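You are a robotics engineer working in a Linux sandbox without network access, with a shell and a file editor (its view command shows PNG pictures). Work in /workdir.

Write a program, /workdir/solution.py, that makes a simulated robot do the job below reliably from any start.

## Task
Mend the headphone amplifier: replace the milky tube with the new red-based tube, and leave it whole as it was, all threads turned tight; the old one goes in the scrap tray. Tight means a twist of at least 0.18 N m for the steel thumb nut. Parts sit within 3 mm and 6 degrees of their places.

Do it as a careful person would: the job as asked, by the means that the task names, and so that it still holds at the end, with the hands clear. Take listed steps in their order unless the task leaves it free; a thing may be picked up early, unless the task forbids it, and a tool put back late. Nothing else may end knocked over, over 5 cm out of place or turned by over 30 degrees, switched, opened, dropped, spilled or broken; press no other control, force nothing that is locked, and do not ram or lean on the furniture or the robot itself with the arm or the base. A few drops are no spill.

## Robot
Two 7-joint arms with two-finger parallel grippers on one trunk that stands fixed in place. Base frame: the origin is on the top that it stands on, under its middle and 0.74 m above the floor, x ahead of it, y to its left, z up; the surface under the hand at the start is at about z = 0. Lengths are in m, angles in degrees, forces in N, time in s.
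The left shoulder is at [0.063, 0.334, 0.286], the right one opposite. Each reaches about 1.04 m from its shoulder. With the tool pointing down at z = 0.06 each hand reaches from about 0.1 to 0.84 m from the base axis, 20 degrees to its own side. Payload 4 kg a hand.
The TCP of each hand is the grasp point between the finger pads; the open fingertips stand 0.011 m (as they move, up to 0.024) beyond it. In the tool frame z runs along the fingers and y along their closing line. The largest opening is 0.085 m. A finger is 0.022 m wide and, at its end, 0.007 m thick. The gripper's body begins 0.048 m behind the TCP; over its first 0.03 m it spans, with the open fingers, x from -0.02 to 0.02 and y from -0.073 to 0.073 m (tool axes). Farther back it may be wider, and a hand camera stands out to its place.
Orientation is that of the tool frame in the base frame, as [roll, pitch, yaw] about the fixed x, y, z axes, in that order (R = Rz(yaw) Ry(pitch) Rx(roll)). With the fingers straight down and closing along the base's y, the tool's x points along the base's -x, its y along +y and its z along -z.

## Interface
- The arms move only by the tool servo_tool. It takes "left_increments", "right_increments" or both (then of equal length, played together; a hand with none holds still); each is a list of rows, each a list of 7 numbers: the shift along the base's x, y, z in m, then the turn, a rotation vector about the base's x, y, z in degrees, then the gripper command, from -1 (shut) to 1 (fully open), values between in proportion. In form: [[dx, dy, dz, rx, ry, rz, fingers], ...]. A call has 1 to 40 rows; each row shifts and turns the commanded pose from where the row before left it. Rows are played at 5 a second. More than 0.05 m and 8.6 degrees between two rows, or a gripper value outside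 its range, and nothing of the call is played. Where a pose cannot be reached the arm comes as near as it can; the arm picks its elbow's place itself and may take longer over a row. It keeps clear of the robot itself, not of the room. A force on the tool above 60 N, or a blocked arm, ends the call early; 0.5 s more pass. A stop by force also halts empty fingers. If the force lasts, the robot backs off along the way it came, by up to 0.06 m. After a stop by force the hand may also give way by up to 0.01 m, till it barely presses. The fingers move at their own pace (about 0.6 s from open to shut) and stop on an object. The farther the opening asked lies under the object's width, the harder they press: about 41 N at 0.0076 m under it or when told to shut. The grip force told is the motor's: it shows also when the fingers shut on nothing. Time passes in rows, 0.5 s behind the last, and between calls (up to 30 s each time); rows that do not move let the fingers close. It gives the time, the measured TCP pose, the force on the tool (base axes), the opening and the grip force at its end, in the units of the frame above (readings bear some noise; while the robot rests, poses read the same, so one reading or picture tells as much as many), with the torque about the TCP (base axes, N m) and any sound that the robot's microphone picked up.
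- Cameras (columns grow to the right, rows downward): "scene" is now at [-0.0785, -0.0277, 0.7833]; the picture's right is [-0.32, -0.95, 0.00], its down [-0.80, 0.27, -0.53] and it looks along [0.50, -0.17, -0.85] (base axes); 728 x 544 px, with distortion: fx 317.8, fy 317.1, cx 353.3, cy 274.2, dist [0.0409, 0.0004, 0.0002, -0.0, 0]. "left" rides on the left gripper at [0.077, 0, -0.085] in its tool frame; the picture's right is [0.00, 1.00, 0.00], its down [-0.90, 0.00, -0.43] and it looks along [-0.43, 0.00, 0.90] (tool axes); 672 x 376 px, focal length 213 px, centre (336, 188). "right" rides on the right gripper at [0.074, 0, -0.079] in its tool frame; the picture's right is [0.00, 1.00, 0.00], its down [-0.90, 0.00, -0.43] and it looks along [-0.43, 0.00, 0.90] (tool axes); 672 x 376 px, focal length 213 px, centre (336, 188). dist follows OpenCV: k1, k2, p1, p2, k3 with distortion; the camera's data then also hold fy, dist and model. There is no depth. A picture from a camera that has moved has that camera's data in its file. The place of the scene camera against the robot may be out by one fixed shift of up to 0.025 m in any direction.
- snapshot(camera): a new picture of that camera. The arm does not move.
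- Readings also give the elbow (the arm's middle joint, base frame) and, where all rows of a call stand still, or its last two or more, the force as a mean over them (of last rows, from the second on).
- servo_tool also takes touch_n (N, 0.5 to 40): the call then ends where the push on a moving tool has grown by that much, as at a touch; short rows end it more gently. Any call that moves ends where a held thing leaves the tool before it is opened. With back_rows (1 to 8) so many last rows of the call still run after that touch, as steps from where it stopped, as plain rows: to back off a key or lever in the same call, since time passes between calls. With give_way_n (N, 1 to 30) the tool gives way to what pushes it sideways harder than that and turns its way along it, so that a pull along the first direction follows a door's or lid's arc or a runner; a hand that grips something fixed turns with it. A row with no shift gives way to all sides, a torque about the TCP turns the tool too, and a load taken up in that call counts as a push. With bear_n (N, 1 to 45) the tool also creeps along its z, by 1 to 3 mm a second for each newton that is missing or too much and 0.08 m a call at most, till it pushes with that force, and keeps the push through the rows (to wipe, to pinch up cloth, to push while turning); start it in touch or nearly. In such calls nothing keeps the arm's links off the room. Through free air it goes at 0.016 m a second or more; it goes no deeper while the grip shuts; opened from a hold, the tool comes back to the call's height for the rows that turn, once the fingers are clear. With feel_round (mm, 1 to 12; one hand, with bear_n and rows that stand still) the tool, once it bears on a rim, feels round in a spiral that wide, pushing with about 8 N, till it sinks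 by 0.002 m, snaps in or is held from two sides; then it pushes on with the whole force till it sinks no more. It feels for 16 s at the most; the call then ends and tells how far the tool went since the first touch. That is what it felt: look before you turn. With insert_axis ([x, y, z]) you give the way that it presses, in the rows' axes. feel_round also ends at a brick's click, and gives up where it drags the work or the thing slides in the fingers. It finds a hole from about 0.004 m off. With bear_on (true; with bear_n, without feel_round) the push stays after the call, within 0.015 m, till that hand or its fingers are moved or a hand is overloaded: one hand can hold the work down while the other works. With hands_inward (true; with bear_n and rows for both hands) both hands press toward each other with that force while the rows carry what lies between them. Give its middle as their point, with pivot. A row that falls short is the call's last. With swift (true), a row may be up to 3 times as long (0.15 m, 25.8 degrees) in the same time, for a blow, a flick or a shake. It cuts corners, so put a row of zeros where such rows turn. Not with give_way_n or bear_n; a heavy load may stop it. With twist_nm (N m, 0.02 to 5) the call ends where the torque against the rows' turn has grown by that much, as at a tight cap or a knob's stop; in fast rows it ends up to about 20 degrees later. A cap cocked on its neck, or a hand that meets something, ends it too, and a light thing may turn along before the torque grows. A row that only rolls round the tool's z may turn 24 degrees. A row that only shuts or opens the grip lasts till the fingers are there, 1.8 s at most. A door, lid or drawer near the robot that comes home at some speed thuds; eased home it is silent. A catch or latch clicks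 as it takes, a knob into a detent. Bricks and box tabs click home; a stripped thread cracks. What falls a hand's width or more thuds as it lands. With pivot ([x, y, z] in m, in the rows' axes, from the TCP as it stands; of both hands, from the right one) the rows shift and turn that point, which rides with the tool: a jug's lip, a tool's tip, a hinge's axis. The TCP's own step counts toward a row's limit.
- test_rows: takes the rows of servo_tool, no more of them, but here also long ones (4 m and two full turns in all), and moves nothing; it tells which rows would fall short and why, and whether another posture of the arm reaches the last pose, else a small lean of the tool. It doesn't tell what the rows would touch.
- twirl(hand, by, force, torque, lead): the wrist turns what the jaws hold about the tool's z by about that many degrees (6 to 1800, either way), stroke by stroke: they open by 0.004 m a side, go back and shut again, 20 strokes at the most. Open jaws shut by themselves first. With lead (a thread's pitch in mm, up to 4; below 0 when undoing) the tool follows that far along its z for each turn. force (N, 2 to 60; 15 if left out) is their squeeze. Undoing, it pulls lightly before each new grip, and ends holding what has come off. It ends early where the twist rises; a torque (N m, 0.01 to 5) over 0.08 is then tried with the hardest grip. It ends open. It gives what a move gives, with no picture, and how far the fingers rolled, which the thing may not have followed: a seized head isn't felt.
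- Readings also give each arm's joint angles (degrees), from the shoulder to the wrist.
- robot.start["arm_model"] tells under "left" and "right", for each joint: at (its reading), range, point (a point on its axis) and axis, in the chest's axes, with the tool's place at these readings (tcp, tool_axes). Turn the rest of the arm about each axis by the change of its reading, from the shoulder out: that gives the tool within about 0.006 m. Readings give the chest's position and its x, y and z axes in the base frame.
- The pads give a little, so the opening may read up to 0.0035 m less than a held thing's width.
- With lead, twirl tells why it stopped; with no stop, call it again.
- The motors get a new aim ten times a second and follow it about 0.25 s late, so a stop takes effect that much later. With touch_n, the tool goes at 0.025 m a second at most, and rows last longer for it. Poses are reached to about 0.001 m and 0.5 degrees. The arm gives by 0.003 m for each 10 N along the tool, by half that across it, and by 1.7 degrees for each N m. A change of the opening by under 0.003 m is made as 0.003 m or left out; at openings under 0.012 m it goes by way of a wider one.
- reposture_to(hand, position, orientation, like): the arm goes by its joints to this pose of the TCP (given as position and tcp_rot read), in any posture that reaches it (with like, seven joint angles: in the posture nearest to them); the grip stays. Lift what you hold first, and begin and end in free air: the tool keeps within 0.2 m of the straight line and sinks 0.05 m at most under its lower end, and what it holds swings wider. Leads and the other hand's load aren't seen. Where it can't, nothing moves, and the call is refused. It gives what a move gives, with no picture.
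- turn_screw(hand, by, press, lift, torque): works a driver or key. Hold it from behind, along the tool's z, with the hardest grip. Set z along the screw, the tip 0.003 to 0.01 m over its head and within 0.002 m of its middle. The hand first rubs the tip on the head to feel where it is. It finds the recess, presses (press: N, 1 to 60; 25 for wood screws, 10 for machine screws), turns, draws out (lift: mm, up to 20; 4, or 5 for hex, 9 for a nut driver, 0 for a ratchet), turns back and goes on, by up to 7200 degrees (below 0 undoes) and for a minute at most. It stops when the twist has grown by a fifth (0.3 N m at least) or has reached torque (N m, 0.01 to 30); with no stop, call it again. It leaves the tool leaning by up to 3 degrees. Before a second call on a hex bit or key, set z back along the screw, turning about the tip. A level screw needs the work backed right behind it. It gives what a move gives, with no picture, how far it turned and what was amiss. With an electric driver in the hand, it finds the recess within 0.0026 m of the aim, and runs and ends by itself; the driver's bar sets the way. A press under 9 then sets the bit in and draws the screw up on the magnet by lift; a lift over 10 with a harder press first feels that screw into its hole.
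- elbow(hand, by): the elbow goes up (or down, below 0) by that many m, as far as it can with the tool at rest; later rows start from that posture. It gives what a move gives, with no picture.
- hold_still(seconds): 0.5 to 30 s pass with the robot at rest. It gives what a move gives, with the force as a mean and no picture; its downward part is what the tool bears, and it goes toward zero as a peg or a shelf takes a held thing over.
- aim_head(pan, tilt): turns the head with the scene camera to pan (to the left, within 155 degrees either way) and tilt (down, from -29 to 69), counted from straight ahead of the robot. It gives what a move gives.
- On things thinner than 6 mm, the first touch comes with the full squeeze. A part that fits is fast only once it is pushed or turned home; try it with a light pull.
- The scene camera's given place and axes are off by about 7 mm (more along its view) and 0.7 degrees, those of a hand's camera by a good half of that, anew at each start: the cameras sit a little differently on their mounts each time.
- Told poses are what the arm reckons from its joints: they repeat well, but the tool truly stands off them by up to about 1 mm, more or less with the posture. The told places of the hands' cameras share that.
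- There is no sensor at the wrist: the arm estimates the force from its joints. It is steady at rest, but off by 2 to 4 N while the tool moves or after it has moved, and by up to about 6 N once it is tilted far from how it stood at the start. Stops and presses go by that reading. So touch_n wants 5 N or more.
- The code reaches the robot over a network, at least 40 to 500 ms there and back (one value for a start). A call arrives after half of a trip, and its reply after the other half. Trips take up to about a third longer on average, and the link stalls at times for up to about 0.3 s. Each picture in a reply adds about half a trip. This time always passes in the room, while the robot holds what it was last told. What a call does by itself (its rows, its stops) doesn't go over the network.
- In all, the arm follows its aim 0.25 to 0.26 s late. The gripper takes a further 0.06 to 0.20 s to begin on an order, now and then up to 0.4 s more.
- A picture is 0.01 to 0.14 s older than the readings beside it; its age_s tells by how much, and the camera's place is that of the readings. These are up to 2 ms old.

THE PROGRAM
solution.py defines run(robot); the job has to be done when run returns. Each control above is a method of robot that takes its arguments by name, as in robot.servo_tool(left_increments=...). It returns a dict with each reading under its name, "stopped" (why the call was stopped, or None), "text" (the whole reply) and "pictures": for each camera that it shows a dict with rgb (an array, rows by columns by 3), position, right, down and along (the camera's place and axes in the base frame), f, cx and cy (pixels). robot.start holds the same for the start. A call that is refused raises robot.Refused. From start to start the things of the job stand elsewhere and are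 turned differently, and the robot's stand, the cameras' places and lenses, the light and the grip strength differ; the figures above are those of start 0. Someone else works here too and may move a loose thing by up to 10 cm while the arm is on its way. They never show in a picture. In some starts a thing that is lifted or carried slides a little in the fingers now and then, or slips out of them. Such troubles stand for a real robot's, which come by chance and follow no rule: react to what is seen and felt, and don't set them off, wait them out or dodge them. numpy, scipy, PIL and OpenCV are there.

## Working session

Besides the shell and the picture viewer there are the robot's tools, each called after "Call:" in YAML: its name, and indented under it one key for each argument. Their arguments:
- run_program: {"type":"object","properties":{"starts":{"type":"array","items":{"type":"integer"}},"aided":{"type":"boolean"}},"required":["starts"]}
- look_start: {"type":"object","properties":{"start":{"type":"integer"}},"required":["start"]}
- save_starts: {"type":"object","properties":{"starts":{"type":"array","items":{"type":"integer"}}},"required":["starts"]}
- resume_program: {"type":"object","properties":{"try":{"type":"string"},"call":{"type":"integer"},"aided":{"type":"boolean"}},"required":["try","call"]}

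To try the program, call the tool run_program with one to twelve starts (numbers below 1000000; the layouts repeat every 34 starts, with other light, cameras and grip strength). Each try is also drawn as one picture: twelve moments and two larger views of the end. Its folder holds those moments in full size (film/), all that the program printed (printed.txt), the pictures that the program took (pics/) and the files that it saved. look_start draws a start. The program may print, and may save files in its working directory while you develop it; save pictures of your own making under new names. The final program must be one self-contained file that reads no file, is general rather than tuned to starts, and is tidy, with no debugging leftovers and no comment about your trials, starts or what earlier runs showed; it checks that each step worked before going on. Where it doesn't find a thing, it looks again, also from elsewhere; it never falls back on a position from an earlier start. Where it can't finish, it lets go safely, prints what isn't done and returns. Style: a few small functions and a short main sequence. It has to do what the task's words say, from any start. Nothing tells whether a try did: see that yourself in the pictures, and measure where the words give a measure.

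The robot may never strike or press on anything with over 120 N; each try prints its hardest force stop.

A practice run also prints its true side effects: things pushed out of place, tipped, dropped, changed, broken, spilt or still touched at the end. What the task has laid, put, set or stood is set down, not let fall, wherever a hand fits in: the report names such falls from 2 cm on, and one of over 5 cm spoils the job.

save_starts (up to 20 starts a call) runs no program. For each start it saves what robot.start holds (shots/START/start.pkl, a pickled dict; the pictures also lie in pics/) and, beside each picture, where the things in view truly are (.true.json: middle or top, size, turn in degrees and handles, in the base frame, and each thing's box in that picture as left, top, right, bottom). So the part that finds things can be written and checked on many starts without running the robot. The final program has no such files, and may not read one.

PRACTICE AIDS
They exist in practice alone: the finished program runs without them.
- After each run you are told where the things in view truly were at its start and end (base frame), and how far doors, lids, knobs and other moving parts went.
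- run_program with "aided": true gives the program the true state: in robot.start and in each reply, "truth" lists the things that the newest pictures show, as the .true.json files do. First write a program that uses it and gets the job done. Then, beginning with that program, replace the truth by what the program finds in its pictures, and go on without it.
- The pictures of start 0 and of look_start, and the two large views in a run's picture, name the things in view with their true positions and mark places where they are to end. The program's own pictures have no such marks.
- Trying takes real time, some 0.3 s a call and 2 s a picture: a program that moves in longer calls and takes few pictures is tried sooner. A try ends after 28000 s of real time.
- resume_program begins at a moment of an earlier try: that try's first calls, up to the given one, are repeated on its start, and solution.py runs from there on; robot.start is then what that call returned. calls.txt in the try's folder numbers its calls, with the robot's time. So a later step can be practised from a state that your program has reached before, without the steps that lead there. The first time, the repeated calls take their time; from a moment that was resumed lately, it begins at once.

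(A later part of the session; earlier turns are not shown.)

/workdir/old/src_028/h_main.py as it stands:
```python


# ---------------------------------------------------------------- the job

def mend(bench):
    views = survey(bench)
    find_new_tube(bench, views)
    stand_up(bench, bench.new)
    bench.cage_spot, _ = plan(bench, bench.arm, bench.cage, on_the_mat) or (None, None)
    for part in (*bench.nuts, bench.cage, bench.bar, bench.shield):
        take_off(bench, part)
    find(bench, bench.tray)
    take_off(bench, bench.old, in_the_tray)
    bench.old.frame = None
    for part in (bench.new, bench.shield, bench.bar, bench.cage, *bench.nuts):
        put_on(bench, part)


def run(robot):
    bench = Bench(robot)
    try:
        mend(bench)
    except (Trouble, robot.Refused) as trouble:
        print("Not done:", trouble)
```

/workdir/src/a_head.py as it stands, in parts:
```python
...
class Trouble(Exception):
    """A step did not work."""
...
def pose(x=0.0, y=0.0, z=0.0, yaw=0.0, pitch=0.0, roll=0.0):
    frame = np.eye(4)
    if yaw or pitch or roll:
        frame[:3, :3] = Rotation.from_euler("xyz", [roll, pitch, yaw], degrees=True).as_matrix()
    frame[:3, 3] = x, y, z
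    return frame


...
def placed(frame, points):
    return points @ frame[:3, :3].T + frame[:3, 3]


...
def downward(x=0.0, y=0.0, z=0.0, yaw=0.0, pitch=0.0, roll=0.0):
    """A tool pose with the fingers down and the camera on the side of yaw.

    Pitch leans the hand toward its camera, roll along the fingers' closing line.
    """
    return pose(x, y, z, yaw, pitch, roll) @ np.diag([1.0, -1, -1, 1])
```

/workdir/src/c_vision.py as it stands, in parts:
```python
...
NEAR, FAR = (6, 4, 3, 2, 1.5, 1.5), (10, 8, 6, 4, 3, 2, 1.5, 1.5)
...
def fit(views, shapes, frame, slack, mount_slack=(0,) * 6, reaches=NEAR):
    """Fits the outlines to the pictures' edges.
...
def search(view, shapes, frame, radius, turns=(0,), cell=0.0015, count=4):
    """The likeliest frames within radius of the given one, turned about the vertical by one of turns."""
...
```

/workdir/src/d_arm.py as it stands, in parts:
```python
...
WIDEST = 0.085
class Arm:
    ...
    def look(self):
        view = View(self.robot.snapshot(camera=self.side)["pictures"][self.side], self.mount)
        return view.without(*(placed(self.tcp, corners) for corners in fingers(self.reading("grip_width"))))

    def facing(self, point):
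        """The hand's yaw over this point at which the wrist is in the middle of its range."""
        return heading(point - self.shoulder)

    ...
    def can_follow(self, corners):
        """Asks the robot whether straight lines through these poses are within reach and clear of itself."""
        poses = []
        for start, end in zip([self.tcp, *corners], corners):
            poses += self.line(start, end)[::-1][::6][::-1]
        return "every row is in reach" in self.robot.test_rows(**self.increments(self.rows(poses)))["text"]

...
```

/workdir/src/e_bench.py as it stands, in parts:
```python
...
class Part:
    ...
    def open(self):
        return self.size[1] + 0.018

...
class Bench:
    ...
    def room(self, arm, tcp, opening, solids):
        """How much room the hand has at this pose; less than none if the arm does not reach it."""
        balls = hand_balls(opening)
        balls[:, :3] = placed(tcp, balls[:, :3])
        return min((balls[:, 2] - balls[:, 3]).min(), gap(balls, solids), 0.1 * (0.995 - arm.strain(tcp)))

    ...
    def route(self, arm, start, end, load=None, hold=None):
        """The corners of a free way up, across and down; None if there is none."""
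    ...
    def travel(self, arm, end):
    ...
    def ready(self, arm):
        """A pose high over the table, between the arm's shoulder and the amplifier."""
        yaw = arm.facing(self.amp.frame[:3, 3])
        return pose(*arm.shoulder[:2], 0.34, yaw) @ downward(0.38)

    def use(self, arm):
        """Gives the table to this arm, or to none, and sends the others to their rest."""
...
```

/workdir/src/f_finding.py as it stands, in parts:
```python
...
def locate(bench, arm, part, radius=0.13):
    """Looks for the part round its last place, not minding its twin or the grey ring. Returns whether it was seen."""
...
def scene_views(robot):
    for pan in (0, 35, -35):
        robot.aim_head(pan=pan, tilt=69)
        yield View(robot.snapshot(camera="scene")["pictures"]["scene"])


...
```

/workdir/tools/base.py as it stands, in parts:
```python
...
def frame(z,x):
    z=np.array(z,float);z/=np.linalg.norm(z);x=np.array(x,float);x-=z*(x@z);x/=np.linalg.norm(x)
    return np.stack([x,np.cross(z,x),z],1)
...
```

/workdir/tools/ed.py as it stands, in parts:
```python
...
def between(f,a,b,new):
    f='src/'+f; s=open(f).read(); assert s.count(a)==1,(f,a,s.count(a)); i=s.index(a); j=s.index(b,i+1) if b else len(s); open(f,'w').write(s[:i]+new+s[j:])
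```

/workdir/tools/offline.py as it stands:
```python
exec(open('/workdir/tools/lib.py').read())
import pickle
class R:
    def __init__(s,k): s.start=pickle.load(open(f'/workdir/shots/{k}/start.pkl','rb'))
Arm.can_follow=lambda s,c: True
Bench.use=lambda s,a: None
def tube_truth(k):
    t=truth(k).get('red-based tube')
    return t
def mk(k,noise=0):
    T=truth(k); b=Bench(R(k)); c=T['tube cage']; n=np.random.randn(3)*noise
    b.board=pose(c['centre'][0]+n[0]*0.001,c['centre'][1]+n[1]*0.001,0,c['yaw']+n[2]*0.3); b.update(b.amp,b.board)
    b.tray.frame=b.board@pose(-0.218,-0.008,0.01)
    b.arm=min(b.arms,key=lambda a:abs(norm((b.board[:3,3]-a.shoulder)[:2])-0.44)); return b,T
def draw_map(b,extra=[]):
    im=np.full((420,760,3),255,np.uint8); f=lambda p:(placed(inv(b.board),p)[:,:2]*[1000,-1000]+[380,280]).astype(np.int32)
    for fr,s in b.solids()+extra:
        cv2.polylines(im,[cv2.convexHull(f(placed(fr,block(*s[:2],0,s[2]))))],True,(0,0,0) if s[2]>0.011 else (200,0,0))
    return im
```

```bash
cd /workdir && cat src/f_finding.py src/h_main.py src/x_debug.py
```

```text
# ---------------------------------------------------------------- finding things

SEEN = 0.25


def masked(bench, view, part, frame):
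    """The view without what stands higher than the part would at this frame."""
    if part is bench.amp:
        return view.without(*(other.box() for other in bench.parts[1:] if other.frame is not None and not other.seated))
    top = part.balls(frame)[:, 2].max()
    return view.without(*(placed(other, block(*size[:2], max(top - other[2, 3], 0), size[2]))
                          for other, size in bench.things(part) if other[2, 3] + size[2] > top + 0.004))


def standing(bench, view, part, radius):
    """The upright frame near the part's last one that fits the picture best, and how well it does."""
    shapes, slack = bench.shapes(part), (0.004, 0.004, 0, 0, 0, 0 if part.round else 3)

    def grounded(frame):
        level = part.frame[2, 3] if part.seat is None else bench.floor(frame[:3, 3], part)
        return pose(*frame[:2, 3], level, heading(frame[:3, 0]))

    def fitted(frame):
        return fit([masked(bench, view, part, frame)], shapes, frame, slack)[::2]

    found = [fitted(grounded(part.frame))]
    turns = (0,) if part.round else np.arange(-90, 90, 3) if part.seat is not None else np.arange(-42, 43, 3)
    levels = {part.frame[2, 3]} if part.seat is None else {BOARD_TOP, 0.06, 0.115, round(part.seat[2, 3], 2)}
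    for level in levels if radius and found[0][1] < 0.55 else []:
        start = pose(*part.frame[:2, 3], level, heading(part.frame[:3, 0]))
        rough = search(masked(bench, view, part, start), shapes, start, radius, turns)
        found += [fitted(frame) for frame in map(grounded, rough) if abs(frame[2, 3] - level) < 0.015
                  and (part is bench.amp or gap(part.balls(raised(frame, 0.002)), bench.things(part)) > -0.008)]
    return max(found, key=lambda item: item[1] + 0.08 * (item is found[0]))


def resting(bench, base, yaw):
    """The frame of a tube that lies with its base's middle over this point, perhaps across the board's edge."""
    along = np.arange(-0.017, 0.05, 0.002)
    radii = np.select([along < -0.0095, along < 0.0095], [0.009, 0.014], 0.013)
    least = bench.floor(placed(pose(*base, yaw), along[:, None] * [1, 0, 0])) + radii
    slope = min(np.arange(-0.3, 0.3, 0.02), key=lambda slope: (least - slope * (along - 0.016)).max())
    return pose(*base[:2], (least - slope * along).max(), yaw, 90 - np.degrees(slope)) @ pose(z=-0.0185)


def refit_tube(bench, view, tube, frame):
    """The frame near this one, standing or lying like it, that fits the picture best, and how well it does."""
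    if frame[2, 2] > 0.8:
        frame = pose(*frame[:2, 3], bench.floor(frame[:3, 3]))
        return fit([masked(bench, view, tube, frame)], TUBE, frame, (0.004, 0.004, 0, 0, 0, 0))[::2]
    frame = resting(bench, placed(frame, np.array([0, 0, 0.0185])), heading(frame[:3, 2]))
    return fit([masked(bench, view, tube, frame)], LYING_TUBE, frame, (0, 0.004, 0.004, 6, 0, 0))[::2]


def tubes(bench, view, tube, centre, radius):
    """The frames of the red-based tubes in the picture, each with how well it fits."""
    for x, y, length, width in ((0, -0.056, 0.58, 0.005), (0, 0.21, 0.58, 0.005), (-0.288, 0.077, 0.005, 0.27), (0.288, 0.077, 0.005, 0.27)):
        view.busy |= view.hull(placed(bench.board, block(length, width, 0, BOARD_TOP, x=x, y=y)))
    for patch in red_patches(view, centre, radius, 0.019):
        ray = patch + (view.eye - patch) * np.arange(0.12, -0.01, -0.001)[:, None] / (view.eye[2] - patch[2])
        patch = ray[np.argmax(ray[:, 2] < bench.floor(ray) + 0.0155)]
        matches = {yaw: tube_match(view, patch, yaw, 90) for yaw in range(0, 360, 5)}
        yaw = max(matches, key=lambda yaw: matches[yaw][1] + 0.25 * matches[yaw][2])
        lying, support = refit_tube(bench, view, tube, resting(bench, matches[yaw][0], yaw))
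        yield max((lying, min(support, matches[yaw][2])), refit_tube(bench, view, tube, pose(*tube_match(view, patch, 0, 0)[0])), key=last)


def locate(bench, arm, part, radius=0.13):
    """Looks for the part round its last place, not minding its twin or the grey ring. Returns whether it was seen."""
    part = bench.amp if part.seated else part
    view = arm.look().without(placed(bench.board, ring(0.022, BOARD_TOP, 0.022) + [*GREY_RING, 0]),
                              *(twin.box() for twin in bench.parts if twin.shapes is part.shapes and twin is not part))
    if part.shapes is TUBE:
        found = [refit_tube(bench, view, part, part.frame), *tubes(bench, view, part, part.frame[:3, 3], radius)]
    else:
        found = [standing(bench, view, part, radius)]
    frame, support = max(found, key=last)
    if support > SEEN:
        bench.update(part, frame)
    return support > SEEN


def lookouts(bench, arm, point):
    """Poses that the arm can go to and from which its camera sees the point."""
    for back, yaw in product((-0.04, 0.03, 0.1, 0.15), (0, 90, -90, 130, -130)):
        tcp = downward(*point[:2], 0.22, arm.facing(point) + yaw) @ pose(x=-back)
        corners = bench.route(arm, arm.tcp if arm is bench.busy else bench.ready(arm), tcp)
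        if corners:
            bench.use(arm)
            if arm.can_follow(corners):
                yield tcp


def find(bench, part):
    """Looks for the part from one side after the other."""
    for arm in sorted(bench.arms, key=lambda arm: arm is not bench.arm):
        for count, tcp in enumerate(islice(lookouts(bench, arm, part.frame[:3, 3]), 4)):
            bench.travel(arm, tcp)
            if locate(bench, arm, part, 0.13 + 0.05 * count):
                return
    raise Trouble(f"the {part.name} was not found")


def scene_views(robot):
    for pan in (0, 35, -35):
        robot.aim_head(pan=pan, tilt=69)
        yield View(robot.snapshot(camera="scene")["pictures"]["scene"])


def survey(bench):
    """Finds the amplifier, first with the head and then with the better arm, whose camera it calibrates."""
    whole = NUTS_ON + CAGE_ON + CHASSIS + MAT
    for arm in bench.arms:
        arm.reposture(arm.rest)
    views = [arm.look() for arm in bench.arms]
    for scene in scene_views(bench.robot):
        rough = search(scene, NUTS_ON + CHASSIS + MAT, pose(0.35), 0.5, np.arange(0, 360, 3), 0.005, 3)
        rough, _, support = max((fit([scene], whole, frame, (0.02, 0.02, 0.02, 0, 0, 3), reaches=FAR) for frame in rough), key=last)
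        if support < 0.5:
            continue
        bench.lay_out(frame := raised(rough, -rough[2, 3]))
        bench.arm = arm = min(bench.arms, key=lambda arm: abs(norm(frame[:2, 3] - arm.shoulder[:2]) - 0.44))
        bench.use(arm)
        close = []
        for x, y, z, yaw in ((0, 0.02, 0.3, 0), (-0.04, 0, 0.23, -100), (0.08, 0.06, 0.23, 100), (0.06, 0, 0.23, 0)):
            point = placed(frame, np.array([x, y, z]))
            bench.travel(arm, downward(*point, arm.facing(point) + yaw))
            close.append(arm.look())
            if len(close) == 1:
                frame = search(close[0], whole, frame, 0.06, np.arange(-4, 5), 0.002, 1)[0]
        frame, mount, support = fit(close, whole, frame, (0.01, 0.01, 0, 0, 0, 3), (0.004, 0.004, 0.008, 0.7, 0.7, 0.7), FAR)
        if support > 0.5:
            arm.mount = arm.mount @ mount
            for view in close:
                view.mount = arm.mount
            scene.told = frame @ inv(rough) @ scene.told
            bench.lay_out(frame)
            return close + [scene] + views
        bench.use(None)
    raise Trouble("the amplifier was not found")


def more_views(bench):
    """Further pictures of the table, from the head and from both hands."""
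    bench.use(None)
    yield from scene_views(bench.robot)
    for arm, x, y in product(bench.arms, (-0.35, 0, 0.35), (-0.12, 0.15)):
        for tcp in islice(lookouts(bench, arm, placed(bench.board, np.array([x, y, 0]))), 1):
            bench.travel(arm, tcp)
            yield arm.look()


def find_new_tube(bench, views):
    """Goes through the pictures for red patches, and looks at each from close by."""
    tried = []
    for view in chain(views, more_views(bench)):
        view = view.without(bench.tray.box(), *(placed(frame, block(*size[:2], 0, size[2])) for frame, size in bench.things(bench.new)))
        for frame, support in sorted(tubes(bench, view, bench.new, bench.board[:3, 3], 0.6), key=last, reverse=True):
            if support > 0.12 and all(norm(frame[:3, 3] - point) > 0.05 for point in tried):
                tried.append(frame[:3, 3])
                bench.new.frame = frame
                with suppress(Trouble):
                    return find(bench, bench.new)
                bench.new.frame = None
    raise Trouble("the new tube was not found")


# ---------------------------------------------------------------- the job

def bring(bench, part, goals):
    """Takes the part and brings it to one of the goals, or to a better place to start from."""
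    plans = ((arm, aim, plan(bench, arm, part, aim, most)) for arm, aim, most in choices(bench, part, goals))
    arm, aim, found = next(filter(last, plans), (None, None, None))
    if found is None:
        raise Trouble(f"there is no way to move the {part.name}")
    goal, hold = found
    take(bench, arm, part, hold)
    if aim is in_its_seat:
        check_hold(arm, arm.look(), arm.hold, 0)
    elif part.seated and part in bench.nuts:
        unscrew(bench, arm, part)
    part.seated = False
    arm.move(raised(arm.tcp, 0.025), 0.004)
    if aim is not in_its_seat:
        set_down(bench, arm, goal)
    else:
        (start_thread if part in bench.nuts else put_in)(bench, arm, goal)


def unload(bench):
    """Leaves what the hand holds in its seat, or else sets it down on the mat or right below."""
    arm = bench.busy
    if arm is None or arm.load is None:
        return
    if arm.load.seated:
        return let_go(bench, arm, arm.load.frame)
    found = plan(bench, arm, arm.load, on_the_mat)
    if found:
        return set_down(bench, arm, found[0])
    arm.move(raised(arm.tcp, -arm.carried[2, 3]), 0.005, touch_n=8)
    let_go(bench, arm, arm.carried)


def arrived(bench, part, goals):
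    """Looks for the part, and tells whether it is at one of the goals."""
    for thing in [bench.tray] * (goals is in_the_tray) + [part]:
        if not (locate(bench, bench.busy, thing) and thing.upright):
            find(bench, thing)
    if goals is in_its_seat or part.seated:
        return part.seated and goals is in_its_seat
    points = part.balls(part.frame)[:, :3]
    if goals is in_the_tray:
        return (abs(placed(inv(bench.tray.frame), points.mean(0))[:2]) < [0.052, 0.038]).all()
    return part.upright and not (abs(placed(inv(bench.amp.frame), points)[:, :2]) < [0.11, 0.045]).all(1).any()


def transfer(bench, part, goals):
    """Brings the part to one of the goals, and starts over after a mishap."""
    for attempt in range(10):
        try:
            unload(bench)
            if attempt and arrived(bench, part, goals):
                return
            bring(bench, part, goals)
        except (Trouble, bench.robot.Refused) as trouble:
            print("Trying again:", trouble)
    raise Trouble(f"the {part.name} could not be put {goals.__name__.replace('_', ' ')}")


def mend(bench):
    find_new_tube(bench, survey(bench))
    transfer(bench, bench.new, on_the_mat)
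    bench.cage_spot, _ = plan(bench, bench.arm, bench.cage, on_the_mat) or (None, None)
    for part in (*bench.nuts, bench.cage, bench.bar, bench.shield):
        transfer(bench, part, on_the_mat)
    find(bench, bench.tray)
    transfer(bench, bench.old, in_the_tray)
    for part in (bench.new, bench.shield, bench.bar, bench.cage):
        transfer(bench, part, in_its_seat)
    loose = []
    for nut in bench.nuts:
        transfer(bench, nut, in_its_seat)
        if not tighten(bench, nut):
            loose.append(f"the {nut.name} does not get tight")
    if loose:
        raise Trouble(" and ".join(loose))
    print("Done: the new tube is in, both thumb nuts are tight and the milky tube lies in the scrap tray.")


def run(robot):
    bench = Bench(robot)
    try:
        mend(bench)
    except (Trouble, robot.Refused) as trouble:
        print("Not done:", trouble)
    with suppress(Trouble, robot.Refused):
        unload(bench)
    with suppress(Trouble, robot.Refused):
        bench.use(None)


# ================================================================ development hooks
import time as _time, traceback as _tb, pickle as _pickle, warnings as _w, copy as _copy, os as _os
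_w.simplefilter("ignore")
np.set_printoptions(precision=4, suppress=True, linewidth=200)
_LOG = open("log.txt", "w")
_S = {"n": 0, "t": 0, "truth": [], "bench": None, "pic": 0, "looks": [], "steps": [], "step": 0, "depth": 0}
_RESUME = None
_STOP = 99
def log(*a):
    _print(f"[{_S['t']:.0f}]", *a, file=_LOG, flush=True)
_STD = ('time_s', 'left_', 'right_', 'chest', 'head pan', 'left joints', 'right joints', 'truth', 'every row')
def _state(b):
    if b is None: return None
    things = [b.amp] + b.parts
    return dict(board=b.board, cage_spot=b.cage_spot, clutter=list(b.clutter), arm=b.arm and b.arm.side, busy=b.busy and b.busy.side,
                parts={p.name: (p.frame, p.seated) for p in things},
                arms={a.side: dict(mount=a.mount, opening=a.opening, load=a.load and a.load.name, hold=a.hold,
                                   reply={k: v for k, v in a.reply.items() if k.startswith(("left_", "right_"))}) for a in b.arms})
def _restore(b, s):
    by = {p.name: p for p in [b.amp] + b.parts}; arms = {a.side: a for a in b.arms}
    b.board, b.cage_spot, b.arm, b.busy = s["board"], s["cage_spot"], arms.get(s["arm"]), arms.get(s["busy"])
    b.clutter = s.get("clutter", [])
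    for n, (f, seated) in s["parts"].items(): by[n].frame, by[n].seated = f, seated
    for side, d in s["arms"].items():
        a = arms[side]; a.mount, a.opening, a.load, a.hold, a.reply = d["mount"], d["opening"], by.get(d["load"]), d["hold"], d["reply"]
class _Proxy:
    def __init__(s, r): s._r = r; s.start = r.start; s.Refused = r.Refused
    def __getattr__(s, name):
        def call(**k):
            r = getattr(s._r, name)(**k); _S["n"] += 1; _S["t"] = r.get("time_s", _S["t"])
            if name == "snapshot":
                _S["truth"] = r.get("truth", []); _S["pic"] += 1
                _S["looks"].append(dict(camera=k["camera"], t=_S["t"], truth=_S["truth"], state=_state(_S["bench"]), where=[f.name for f in _tb.extract_stack() if f.name not in ("g", "call", "look")][-3:]))
            b = _S["bench"]; arm = b and b.busy
            if arm and arm.load and arm.hold is not None and f"{arm.side}_position" in r:
                c = placed(pose(*r[f"{arm.side}_position"], *r[f"{arm.side}_tcp_rot"][::-1]) @ inv(arm.hold), np.array([0, 0, arm.load.size[2] / 2]))
                ts = [t for t in r.get("truth", []) if t["name"] == _NAMES[arm.load.name] and "centre" in t]
                if ts:
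                    t = min(ts, key=lambda t: norm(t["centre"] - c)); d = (t["centre"] - c) * 1000
                    if norm(d - _S.get("d", 0)) > 3 and _S.get("dn", 0) < 400:
                        _S["d"], _S["dn"] = d, _S.get("dn", 0) + 1; log("   slide", name, arm.load.name, d.round(), "tilt", t["tilt"], "z", round(c[2], 3))
            else: _S["d"] = 0
            extra = [l[:160] for l in r["text"].split("\n") if not l.startswith(_STD) and name != "snapshot" and "asked" not in l]
            if extra and (name, extra[0][:70]) != _S.get("said") and name != "elbow":
                _S["said"] = name, extra[0][:70]
                h = "left" if "left_increments" in k or k.get("hand") == "left" else "right"
                log("   !", name, extra, r.get(h + "_position"), r.get(h + "_ft_force"), r.get(h + "_grip_width"))
            return r
        return call
_NAMES = {"amplifier": "headphone amplifier", "scrap tray": "scrap tray", "cage": "tube cage", "retainer bar": "retainer bar", "shield": "tube shield",
          "milky tube": "milky tube", "new tube": "red-based tube", "left thumb nut": "steel thumb nut", "right thumb nut": "steel thumb nut"}
def _sh(f): return None if f is None else " ".join(f"{v:.1f}" for v in f[:3, 3] * 1000) + " / " + " ".join(f"{v:.0f}" for v in Rotation.from_matrix(f[:3, :3]).as_euler("xyz", degrees=True))
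def _loc(f): return None if f is None else _sh(inv(_S["bench"].board) @ f)
def _err(part, frame):
    c = placed(frame, np.array([0, 0.032, 0.0845] if part.name == "amplifier" else [0, 0, part.size[2] / 2]))
    ts = [t for t in _S["truth"] if t["name"] == _NAMES[part.name] and "centre" in t]
    if not ts: return ""
    t = min(ts, key=lambda t: norm(t["centre"] - c))
    return f"err {((c - t['centre']) * 1000).round(1)}" + ("" if part.round else f" yaw {wrapped(heading(frame[:3, 0]) - t['yaw']):.1f}") + (f" tilt {t['tilt']}" if t["tilt"] else "")
def _wrap(name, before=None, after=None):
    if name not in globals(): return
    f = globals()[name]
    def g(*a, **k):
        if _RESUME and _S["step"] < _RESUME[0]: return None
        if before: before(*a, **k)
        t = _time.process_time(); r = f(*a, **k)
        if after: after(r, _time.process_time() - t, *a, **k)
        return r
    globals()[name] = g
def _cpu(dt): return f"cpu {dt:.1f}" if dt > 1 else ""
def _fit_after(r, dt, views, shapes, frame, *a, **k):
    b = _S["bench"]
    if len(views) > 1: log("survey", _sh(r[0]), _sh(r[1]), round(r[2], 2))
_wrap("fit", after=_fit_after)
_wrap("check_hold", after=lambda r, dt, arm, *a: log(f"     #{_S['pic']} held", arm.load.name, "d", _sh(inv(arm.hold)), _err(arm.load, arm.carried), "w", arm.reading("grip_width")))
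_wrap("standing", after=lambda r, dt, b, v, part, *a: log(f"     #{_S['pic']} standing", part.name, f"sup {r[1]:.2f}", _loc(r[0]), _err(part, r[0]), _cpu(dt)))
_wrap("refit_tube", after=lambda r, dt, b, v, t, f: r[1] > 0.2 and log(f"     #{_S['pic']} tube", f"{r[1]:.2f}", _loc(r[0]), _err(t, r[0])))
_wrap("plan", after=lambda r, dt, b, arm, part, goals, most=0: log("  plan", arm.side, part.name, goals.__name__, most, None if r is None else _loc(r[0]) + " hold " + _sh(r[1]), _cpu(dt)))
_wrap("take", after=lambda r, dt, b, arm, part, hold: log("  took", arm.reading("grip_width"), arm.reading("finger_force"), "q", arm.reading("joint angles").round(), "F", arm.reading("ft_force")))
_wrap("let_go", before=lambda b, arm, frame: log("  let go", arm.load.name, _loc(arm.tcp @ inv(arm.hold)), "F", arm.reading("ft_force"), "w", arm.reading("grip_width")))
_wrap("twists", after=lambda r, dt, arm: log("   twist", f"mean {np.mean(r):.2f} top {np.mean(r[-2:]):.2f}"))
_wrap("comes_free", after=lambda r, dt, arm: log("   free?", r, round(arm.tcp[2, 3], 4), arm.reading("ft_force")))
_move = Arm.move
def _logged_move(arm, target, step=0.04, **k):
    start = arm.tcp; r = _move(arm, target, step, **k)
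    if k and arm.load: log("   push", r, "from", _sh(inv(_S["bench"].amp.frame) @ start @ inv(arm.hold)), "to", _sh(inv(_S["bench"].amp.frame) @ arm.tcp @ inv(arm.hold)), "F", arm.reading("ft_force"))
    return r
Arm.move = _logged_move
def _step(name):
    if name not in globals(): return
    f = globals()[name]
    def g(bench, *a, **k):
        if _S["depth"]: return f(bench, *a, **k)
        _S["step"] += 1
        if _S["step"] > _STOP: raise Trouble("practice stop")
        if _RESUME:
            if _S["step"] < _RESUME[0]: return []
            if _S["step"] == _RESUME[0]: _restore(bench, _pickle.loads(_RESUME[1]))
        _S["steps"].append((_S["step"], _S["t"], _state(bench), _S["n"]))
        log("STEP", _S["step"], name, *[p.name for p in a if isinstance(p, Part)]); _S["depth"] = 1
        try: return f(bench, *a, **k)
        finally: _S["depth"] = 0
    globals()[name] = g
for _n in ("survey", "find_new_tube", "stand_up", "tighten", "find", "transfer", "inspect"): _step(_n)
_print = print
def print(*a):
    log("PRINT", *a)
    if a[0] != "twist" and not a[0].startswith("Done"): _print(*[str(x)[:70] for x in a[a[0].startswith("Trying"):]])
_Bench = Bench
def Bench(robot):
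    _S["bench"] = _Bench(robot); return _S["bench"]
_run = run
def run(robot):
    try:
        _run(_Proxy(robot))
    except Exception:
        log(_tb.format_exc()); _print(_tb.format_exc()[-200:])
    _S["steps"].append((99, _S["t"], _state(_S["bench"])))
    _pickle.dump({k: _S[k] for k in ("looks", "steps")}, open("state.pkl", "wb"))
    _print("end", _S["step"], "cpu", round(_time.process_time()))
```

```bash
cd /workdir && cat src/g_handling.py; cat tools/build.sh tools/lg.sh tools/sum.sh
```

```text
# ---------------------------------------------------------------- where things go

def on_the_mat(bench, part):
    return ([spot @ turn for turn in part.turns] for spot in bench.free_spots(part))


def in_its_seat(bench, part):
    return [bench.amp.frame @ part.seat], [bench.amp.frame @ part.seat @ turn for turn in part.turns]


def in_the_tray(bench, part):
    """Frames in which the tube leans far over, with its pins on the tray's floor."""
    for tilt, yaw in product((90, 75, 60, 52, 45, 35), (0, 30, -30, 60, -60, 90)):
        yield [bench.tray.frame @ pose(z=0.018, yaw=yaw + half) @ pose(x=-0.022, pitch=tilt) @ pose(z=-0.009) @ turn
               for half in (0, 180) for turn in part.turns[:4]]


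def laid_on_the_mat(bench, part):
    """Lying frames from which the working arm can stand the tube up with ease."""
    hold = crosswise(0.046, 0, 50, 0, 0, 0.02)
    for spot in bench.free_spots(Part("room", [], (0.08, 0.08, 0.03))):
        frames = [pose(*spot[:2, 3], BOARD_TOP + 0.014, yaw, 90) @ pose(z=-0.0355) for yaw in range(0, 360, 15)]
        yield [frame for frame in frames if bench.arm.strain(frame @ hold, hover(frame @ hold)) < 0.75
               and bench.fits(bench.arm, frame @ hold, part.open + 0.01, part)]


def hover(tcp):
    return raised(tcp, np.clip(0.22 - tcp[2, 3], 0.04, 0.09))


def crosswise(along, spin, lean, skew, yaw, back=0.0175):
    """A hold across a lying tube: so far from its foot, spun about its axis, leaning to its tip and turned about the vertical."""
    return pose(z=along, roll=skew) @ pose(yaw=spin, pitch=-lean) @ downward(z=back, yaw=yaw)


def plain_holds(bench, arm, part):
    """Poses of the TCP, in the part's frame, from which the arm can set it down upright."""
    if part.upright:
        families = [[turn @ downward(z=part.grip + more) for more in (0, 0.001)] for turn in part.turns]
    else:
        families = [[crosswise(along, spin, lean, 0, yaw, back) for back in np.arange(0.014, 0.0201, 0.001)]
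                    for along, spin, lean, yaw in product((0.046, 0.02), (0, 10, -10, 20, -20), (50, 58, 42), (0, 180))]
    for family in families:
        yield from islice((hold for hold in family
                           if all(bench.fits(arm, part.frame @ hold, opening, part) for opening in (part.open, part.size[1]))), 1)


def roomy_holds(bench, arm, part):
    """Holds on a lying tube that leave the hand room, as square and as near its middle as can be.

    Taken askew, it turns into line between the fingers.
    """
    def room(hold):
        return min(bench.room(arm, part.frame @ hold, part.open, solids), 0.1 * (0.98 - arm.strain(hover(part.frame @ hold))), 0.004)

    def cost(values, yaw):
        return abs(values[0] - 0.04) / 10 + abs(values[3]) / 8000 - 2 * room(crosswise(*values, yaw))

    solids = bench.solids(part)
    for yaw in (0, 180) * 2:
        best = differential_evolution(cost, [(0.02, 0.053), (-32, 32), (40, 140), (-20, 20)], (yaw,), maxiter=30, popsize=10, polish=False)
        if room(hold := crosswise(*best.x, yaw)) > 0.001:
            yield hold


def plan(bench, arm, part, goals, most=0.98):
    """A goal to which the arm can bring the part with at most this strain, and the hold for that; None if there is none.

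    The goals come in groups, the best group first. Within a group, little strain and level fingers count.
    """
    start = arm.tcp if arm is bench.busy else bench.ready(arm)
    if arm.load:
        ways = [(arm.hold, [start])]
    else:
        arm.opening, holds = part.open, (roomy_holds if goals is laid_on_the_mat else plain_holds)(bench, arm, part)
        ways = ((hold, bench.route(arm, start, part.frame @ hold)) for hold in holds
                if arm.strain(part.frame @ hold, hover(part.frame @ hold)) < most)
    ways, refused = list(islice(filter(last, ways), 12)), 0
    for group in goals(bench, part) if ways else []:
        options = [(max(arm.strain(goal @ hold, hover(goal @ hold), there[-1]), 0.4),
                    abs(there[-1][2, 1]) + abs((goal @ hold)[2, 1]), goal, hold, there)
                   for goal in group for hold, there in ways if there and bench.fits(arm, goal @ hold, part.open, part)]
        for strain, _, goal, hold, there in sorted(options, key=lambda option: option[0] + option[1]):
            back = (there and strain < most and refused < 30 and bench.route(arm, hover(goal @ hold), bench.ready(arm))
                    and bench.route(arm, there[-1], goal @ hold, part, hold))
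            if back:
                bench.use(arm)
                if arm.can_follow(there + back):
                    return goal, hold
                refused += 1
                if not arm.can_follow(there):
                    there.clear()
    return None


def choices(bench, part, goals):
    """Arms, goals and strains to try, the best first. A part that lies, or is out of reach, goes by way of the mat."""
    arms, strains = (bench.arm, bench.helper), (0.85, 0.97)
    if part.upright:
        return [(arm, aim, most) for aim, arm, most in product((goals, on_the_mat), arms, strains)
                if arm is bench.arm or aim is not in_its_seat]
    return [(arm, aim, most) for (aim, most), arm in product(((on_the_mat, 0.85), (laid_on_the_mat, 0.97), (on_the_mat, 0.97)), arms)]


# ---------------------------------------------------------------- taking and setting down

PECKS = [pose(x / 1000, y / 1000) for x, y in ((0, 0), (0, 0), (1.5, 0), (-1.5, 0), (0, 1.5), (0, -1.5), (3, 0), (-3, 0),
                                              (1.5, 1.5), (-1.5, 1.5), (-1.5, -1.5), (1.5, -1.5), (0, 3), (0, -3))]


def take(bench, arm, part, hold):
    """Comes down on the part with open fingers, looking on the way, and grips it.

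    The camera sees a lying tube too slantwise to do more than confirm its place.
    """
    arm.opening, planned = part.open, part.frame
    bench.travel(arm, hover(part.frame @ hold))
    for _ in range(1 + part.upright):
        seen = locate(bench, arm, part)
        shift, turn = step_between(planned, part.frame)
        if not seen or norm(shift) > (0.008 if part.upright else 0.018) or norm(turn) > 15:
            raise Trouble(f"the {part.name} is not where it was")
        if not part.upright:
            part.frame = planned
        arm.settle(raised(part.frame @ hold, 0.04))
    if arm.move(part.frame @ hold, 0.005, touch_n=8):
        raise Trouble(f"the fingers met something on their way to the {part.name}")
    arm.settle(part.frame @ hold)
    if not -0.0045 < arm.grip(part.shut) - part.size[1] < (0.0045 if part.upright else 0.011):
        arm.grip(part.open)
        raise Trouble(f"the fingers missed the {part.name}")
    arm.load, arm.hold = part, inv(part.frame) @ arm.tcp


def let_go(bench, arm, frame):
    """Leaves the load at this frame and lifts the hand clear of it."""
    part, arm.load = arm.load, None
    bench.update(part, frame)
    arm.grip(part.open)
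    arm.move(hover(arm.tcp), 0.02)


def check_hold(arm, view, hold, sag=0.002):
    """Corrects the hold by what the picture shows of the load, which may have slid down in the fingers."""
    part, found = arm.load, []
    for slide in np.arange(0, min(part.size[2], 0.027), 0.005) if sag else [0]:
        frame, _, support = fit([view], part.shapes, raised(arm.tcp @ inv(hold), -slide), (0.002, 0.002, sag, 0, 0, 0 if part.round else 1))
        found.append((frame, support - 0.12 * (slide > 0)))
    frame, support = max(found, key=last)
    if support > SEEN:
        arm.hold = inv(frame) @ arm.tcp
    part.frame = arm.carried


def set_down(bench, arm, goal):
    """Lowers the load until it touches, and lets go if that is at the right height."""
    part, hold = arm.load, arm.hold
    bench.travel(arm, hover(goal @ hold))
    for allowed in (0.006, 0.012):
        touched = arm.move(raised(goal @ hold, -0.012), 0.004, touch_n=6)
        if arm.height(goal) > allowed:
            check_hold(arm, arm.look(), hold)
        if touched and arm.height(goal) < allowed:
            return let_go(bench, arm, raised(arm.carried, -arm.height(goal)))
    bench.clutter.append((goal, part.size))
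    raise Trouble(f"the {part.name} does not come to rest where it should")


def line_up(bench, arm, seat, height, hold, radius=0):
    """Looks at the load and at the amplifier, and brings the load to this height over a frame in the amplifier's."""
    view = arm.look()
    check_hold(arm, view, hold)
    frame, support = standing(bench, view, bench.amp, radius)
    if support > SEEN:
        bench.update(bench.amp, frame)
    arm.settle(raised(bench.amp.frame @ seat @ arm.hold, height))


def put_in(bench, arm, goal):
    """Lowers the load into its seat; where it catches, lifts it and tries again a little to the side."""
    part, seat, hold = arm.load, inv(bench.amp.frame) @ goal, arm.hold
    bench.travel(arm, raised(goal @ hold, 0.195 - goal[2, 3]))
    line_up(bench, arm, seat, 0.175 - goal[2, 3], hold, 0.13)
    if arm.move(raised(bench.amp.frame @ seat @ arm.hold, part.entry + 0.008), 0.004, touch_n=6):
        arm.move(raised(arm.tcp, 0.008))
    for peck in PECKS:
        line_up(bench, arm, seat @ peck, arm.height(goal), hold)
        arm.move(raised(bench.amp.frame @ seat @ peck @ arm.hold, -0.015), 0.003, touch_n=22 if part is bench.new else 7)
        if arm.height(goal) < 0.0045:
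            part.seated = True
            return let_go(bench, arm, goal)
        arm.move(raised(arm.tcp, 0.01))
    raise Trouble(f"the {part.name} does not go into its place")


# ---------------------------------------------------------------- the thumb nuts

PITCH, THREAD, TIGHT = 0.001, 0.0062, 0.18


def over_post(bench, arm, nut, height, yaw):
    point = raised(bench.amp.frame @ nut.seat, nut.grip + height)[:3, 3]
    return downward(*point, arm.facing(point) + yaw)


def stroke(bench, arm, nut, height, start, end, **options):
    """Grips the nut anew and turns it; start and end are the hand's yaws from the middle of its range."""
    target, arm.load = over_post(bench, arm, nut, height, start), None
    arm.roll(start - wrapped(heading(arm.tcp[:3, 0]) - arm.facing(target[:3, 3])), opening=nut.open)
    arm.settle(target)
    arm.load, arm.hold = nut, downward(z=nut.grip)
    return arm.roll(end - start, (end - start) / 360 * PITCH, nut.shut, **options)


def comes_free(arm):
    """Pulls lightly and tells whether the hand could follow."""
    before = arm.tcp
    arm.move(raised(before, 0.0045 + max(arm.reading("ft_force")[2], 0) / 2000))
    return arm.tcp[2, 3] - before[2, 3] > 0.0025


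def unscrew(bench, arm, nut):
    for count in range(24):
        stroke(bench, arm, nut, min(count * PITCH / 2, THREAD), -90, 90)
        if count >= 10 and comes_free(arm):
            return
    raise Trouble(f"the {nut.name} does not come off")


def start_thread(bench, arm, goal):
    """Sets the nut on its post and turns it, until a light pull shows that it has caught."""
    nut, hold = arm.load, arm.hold
    start = over_post(bench, arm, nut, 0.028, 115)
    seat = inv(bench.amp.frame) @ start @ inv(hold)
    seat[:3, 3] = nut.seat[:3, 3]
    bench.travel(arm, start)
    for peck in PECKS:
        line_up(bench, arm, seat @ peck, 0.016, hold, 0.13)
        arm.move(raised(arm.tcp, -0.02), 0.002, touch_n=6)
        arm.roll(-230, -0.001)
        if not comes_free(arm):
            nut.seated = True
            return let_go(bench, arm, goal)
        arm.move(raised(arm.tcp, 0.008))
        arm.roll(230)
    raise Trouble(f"the {nut.name} does not catch its thread")


def twists(arm):
    """Turns on in small steps with the hardest grip, and returns the torques met on the way, the highest last."""
    torques = []
    for _ in range(8):
        arm.roll(-6, opening=0.0)
        torques.append(arm.reading("ft_torque")[2])
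    return sorted(torques)


def tighten(bench, nut):
    """Runs the nut down until, twice in a row, it takes clearly more twist than asked. Tells whether it came to that."""
    arm, free, firm = bench.arm, [], 0
    for count in range(1, 20):
        stiff = stroke(bench, arm, nut, max(THREAD - count * PITCH / 2, 0), 100, -80, twist_nm=0.25)
        if count <= 2:
            free += twists(arm)
        elif stiff or count > 10:
            firm = firm + 1 if np.mean(twists(arm)[-2:]) - np.mean(free) > TIGHT + 0.03 else 0
        if firm == 2:
            break
    let_go(bench, arm, nut.frame)
    return firm == 2
#!/bin/sh
cd /workdir
if [ "$1" = final ]; then cat src/[a-h]_*.py > solution.py; else cat src/[a-h]_*.py src/x_debug.py > solution.py; fi
python3 -m pyflakes solution.py 2>/dev/null; python3 -m py_compile solution.py; rm -rf __pycache__; wc -l solution.py
#!/bin/sh
# usage: lg.sh run [from-step] ; compact log
awk -v s="${2:-0}" '/ STEP /{n=$3} n>=s' /workdir/runs/$1/log.txt | sed 's/  */ /g; s/(1 is at the shoulder)//; s/None None None//' | cut -c1-${3:-170}
#!/bin/sh
# notable events per try
for d in /workdir/runs/$1_start*; do echo "== $(basename $d)"; grep -h "PRINT\| ! \|slide \|Error\|twist" $d/log.txt | grep -v "heard: pop'\]\|heard: snap'\]\|test_rows" | sed 's/  */ /g; s/PRINT //; s/Trying again://; s/; the commanded pose is now the measured one//; s/twist mean /t/; s/ top /,/' | cut -c1-${2:-130} | awk '/^\[[0-9]*\] t-?0/{printf "%s ",$2; next} {print}' | head -${3:-14}; echo; done
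```

```bash
cd /workdir && cat tools/ed.py && cat > /tmp/e.py <<'EOF'
exec(open('/workdir/tools/ed.py').read())
between('f_finding.py', 'def lookouts(', 'def scene_views(', '''def visit(bench, arm, tcp):
    """Brings the hand to this pose if it can go there with room to spare. Tells whether it is there."""
    with suppress(Trouble, bench.robot.Refused):
        corners = bench.route(arm, arm.tcp if arm is bench.busy else bench.ready(arm), tcp)
        if corners and bench.room(arm, tcp, WIDEST, bench.body) > 0.008:
            bench.use(arm)
            if arm.can_follow(corners):
                bench.travel(arm, tcp)
                return True
    return False


def lookouts(bench, arm, point):
    """Brings the hand to one pose after the other from which its camera sees the point."""
    poses = (downward(*point[:2], 0.22, arm.facing(point) + yaw) @ pose(x=-back)
             for back, yaw in product((-0.04, 0.03, 0.1, 0.15), (0, 90, -90, 130, -130)))
    return (tcp for tcp in poses if visit(bench, arm, tcp))


def find(bench, part):
    """Looks for the part from one side after the other."""
    for arm in sorted(bench.arms, key=lambda arm: arm is not bench.arm):
        for count, _ in enumerate(islice(lookouts(bench, arm, part.frame[:3, 3]), 4)):
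            if locate(bench, arm, part, 0.13 + 0.05 * count):
                return
    raise Trouble(f"the {part.name} was not found")


''')
EOF
sed -n 1,20p tools/ed.py >/dev/null; grep -n "def room" -A6 src/e_bench.py
```

```text
import os; os.chdir('/workdir')
def sub(f,a,b):
    f='src/'+f; s=open(f).read(); assert s.count(a)==1,(f,a,s.count(a)); open(f,'w').write(s.replace(a,b))
def between(f,a,b,new):
    f='src/'+f; s=open(f).read(); assert s.count(a)==1,(f,a,s.count(a)); i=s.index(a); j=s.index(b,i+1) if b else len(s); open(f,'w').write(s[:i]+new+s[j:])
127:    def room(self, arm, tcp, opening, solids):
128-        """How much room the hand has at this pose; less than none if the arm does not reach it."""
129-        balls = hand_balls(opening)
130-        balls[:, :3] = placed(tcp, balls[:, :3])
131-        return min((balls[:, 2] - balls[:, 3]).min(), gap(balls, solids), 0.1 * (0.995 - arm.strain(tcp)))
132-
133-    def fits(self, arm, tcp, opening, *ignored):
```

```bash
cd /workdir && cat >> /tmp/e.py <<'EOF'
sub('f_finding.py', '''        for tcp in islice(lookouts(bench, arm, placed(bench.board, np.array([x, y, 0]))), 1):
            bench.travel(arm, tcp)
            yield arm.look()
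''', '''        for _ in islice(lookouts(bench, arm, placed(bench.board, np.array([x, y, 0]))), 1):
            yield arm.look()
''')
sub('f_finding.py', '''        bench.use(arm)
        close = []
''', '''        close = []
''')
sub('f_finding.py', '''            bench.travel(arm, downward(*point, arm.facing(point) + yaw))
            close.append(arm.look())
            if len(close) == 1:
                frame = search(close[0], whole, frame, 0.06, np.arange(-4, 5), 0.002, 1)[0]
        frame, mount, support = fit(close, whole, frame, (0.01, 0.01, 0, 0, 0, 3), (0.004, 0.004, 0.008, 0.7, 0.7, 0.7), FAR)
        if support > 0.5:
''', '''            if visit(bench, arm, downward(*point, arm.facing(point) + yaw)):
                close.append(arm.look())
                if len(close) == 1:
                    frame = search(close[0], whole, frame, 0.06, np.arange(-4, 5), 0.002, 1)[0]
        support = 0
        if len(close) > 1:
            frame, mount, support = fit(close, whole, frame, (0.01, 0.01, 0, 0, 0, 3), (0.004, 0.004, 0.008, 0.7, 0.7, 0.7), FAR)
        if support > 0.5:
''')
EOF
python3 /tmp/e.py && tools/build.sh; grep -h "survey" runs/039*/log.txt | head -20; cat tools/dry.py | head -60
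```

```text
1320 solution.py
[0] STEP 1 survey
[48] survey 183.2 -100.1 0.0 / 0 0 -90 4.0 0.3 -4.0 / -0 0 0 0.84
[0] STEP 1 survey
[41] survey 365.4 -129.6 0.0 / 0 0 135 -1.0 -1.4 1.5 / -0 -0 -0 0.85
[0] STEP 1 survey
[46] survey 182.3 -99.9 0.0 / 0 0 -90 3.3 -1.7 6.0 / -1 0 0 0.82
[0] STEP 1 survey
[42] survey 365.6 -129.7 0.0 / 0 0 135 -0.7 2.9 0.7 / -0 0 -0 0.81
[0] STEP 1 survey
[43] survey 365.4 -128.9 0.0 / 0 0 135 -1.1 -0.5 0.8 / -0 1 -0 0.83
[0] STEP 1 survey
[50] survey 232.8 249.7 0.0 / 0 0 -90 -4.3 0.7 3.5 / 0 1 1 0.83
[0] STEP 1 survey
[42] survey 182.9 -100.1 0.0 / 0 0 -90 0.9 -1.2 -2.7 / 0 -0 0 0.85
[0] STEP 1 survey
[42] survey 365.8 -130.3 0.0 / 0 0 135 -0.7 -0.1 2.7 / -0 -0 0 0.77
exec(open('/workdir/tools/offline.py').read())
import warnings; warnings.simplefilter('ignore')
def loc(b,f): return str(show(inv(b.board)@f)[[0,1]].round().astype(int).tolist()).replace(' ','')
def first(b,part,goals):
    for a,g,most in choices(b,part,goals):
        f=plan(b,a,part,g,most)
        if f: return a,g,f
    return None,None,None
def go(b,part,goals):
    out=''
    for _ in range(4):
        a,g,f=first(b,part,goals)
        if not f: return out+'FAIL'
        out+=('' if a is b.arm else 'H')+{on_the_mat:'m',laid_on_the_mat:'l',in_the_tray:'t%d:'%round(np.degrees(np.arccos(min(f[0][2,2],1)))),in_its_seat:'s'}[g]+'%d'%(100*a.strain(part.frame@f[1],f[0]@f[1]))
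        part.frame=f[0]; part.seated=g is in_its_seat
        if g is goals: return out+(loc(b,f[0]) if g is on_the_mat else '')
    return out+'LOOP'
def dry(k,h,full):
    b,T=mk(k,1); t=tube_truth(k) or dict(centre=[0.121,-0.508,0.014])
    b.new.frame=resting(b,placed(pose(*t['centre'],h),np.array([-0.017,0,0])),h)
    out=[go(b,b.new,on_the_mat)]
    if not full: return out
    b.cage_spot=plan(b,b.arm,b.cage,on_the_mat)[0]
    return out+[go(b,*x) for x in [(p,on_the_mat) for p in (*b.nuts,b.cage,b.bar,b.shield)]+[(b.old,in_the_tray)]+[(p,in_its_seat) for p in (b.new,b.shield,b.bar,b.cage,*b.nuts)]]
if __name__=='__main__':
  for k in map(int,sys.argv[1:]):
    for h in (20,):
        t0=time.time(); print(k,h,*dry(k,h,True),round(time.time()-t0),'s',flush=True)
```

```bash
cd /workdir && sed -i 's/log("survey", _sh(r\[0\])/log("survey", len(views), _sh(r[0])/' src/x_debug.py && tools/build.sh
```

```text
1320 solution.py
```

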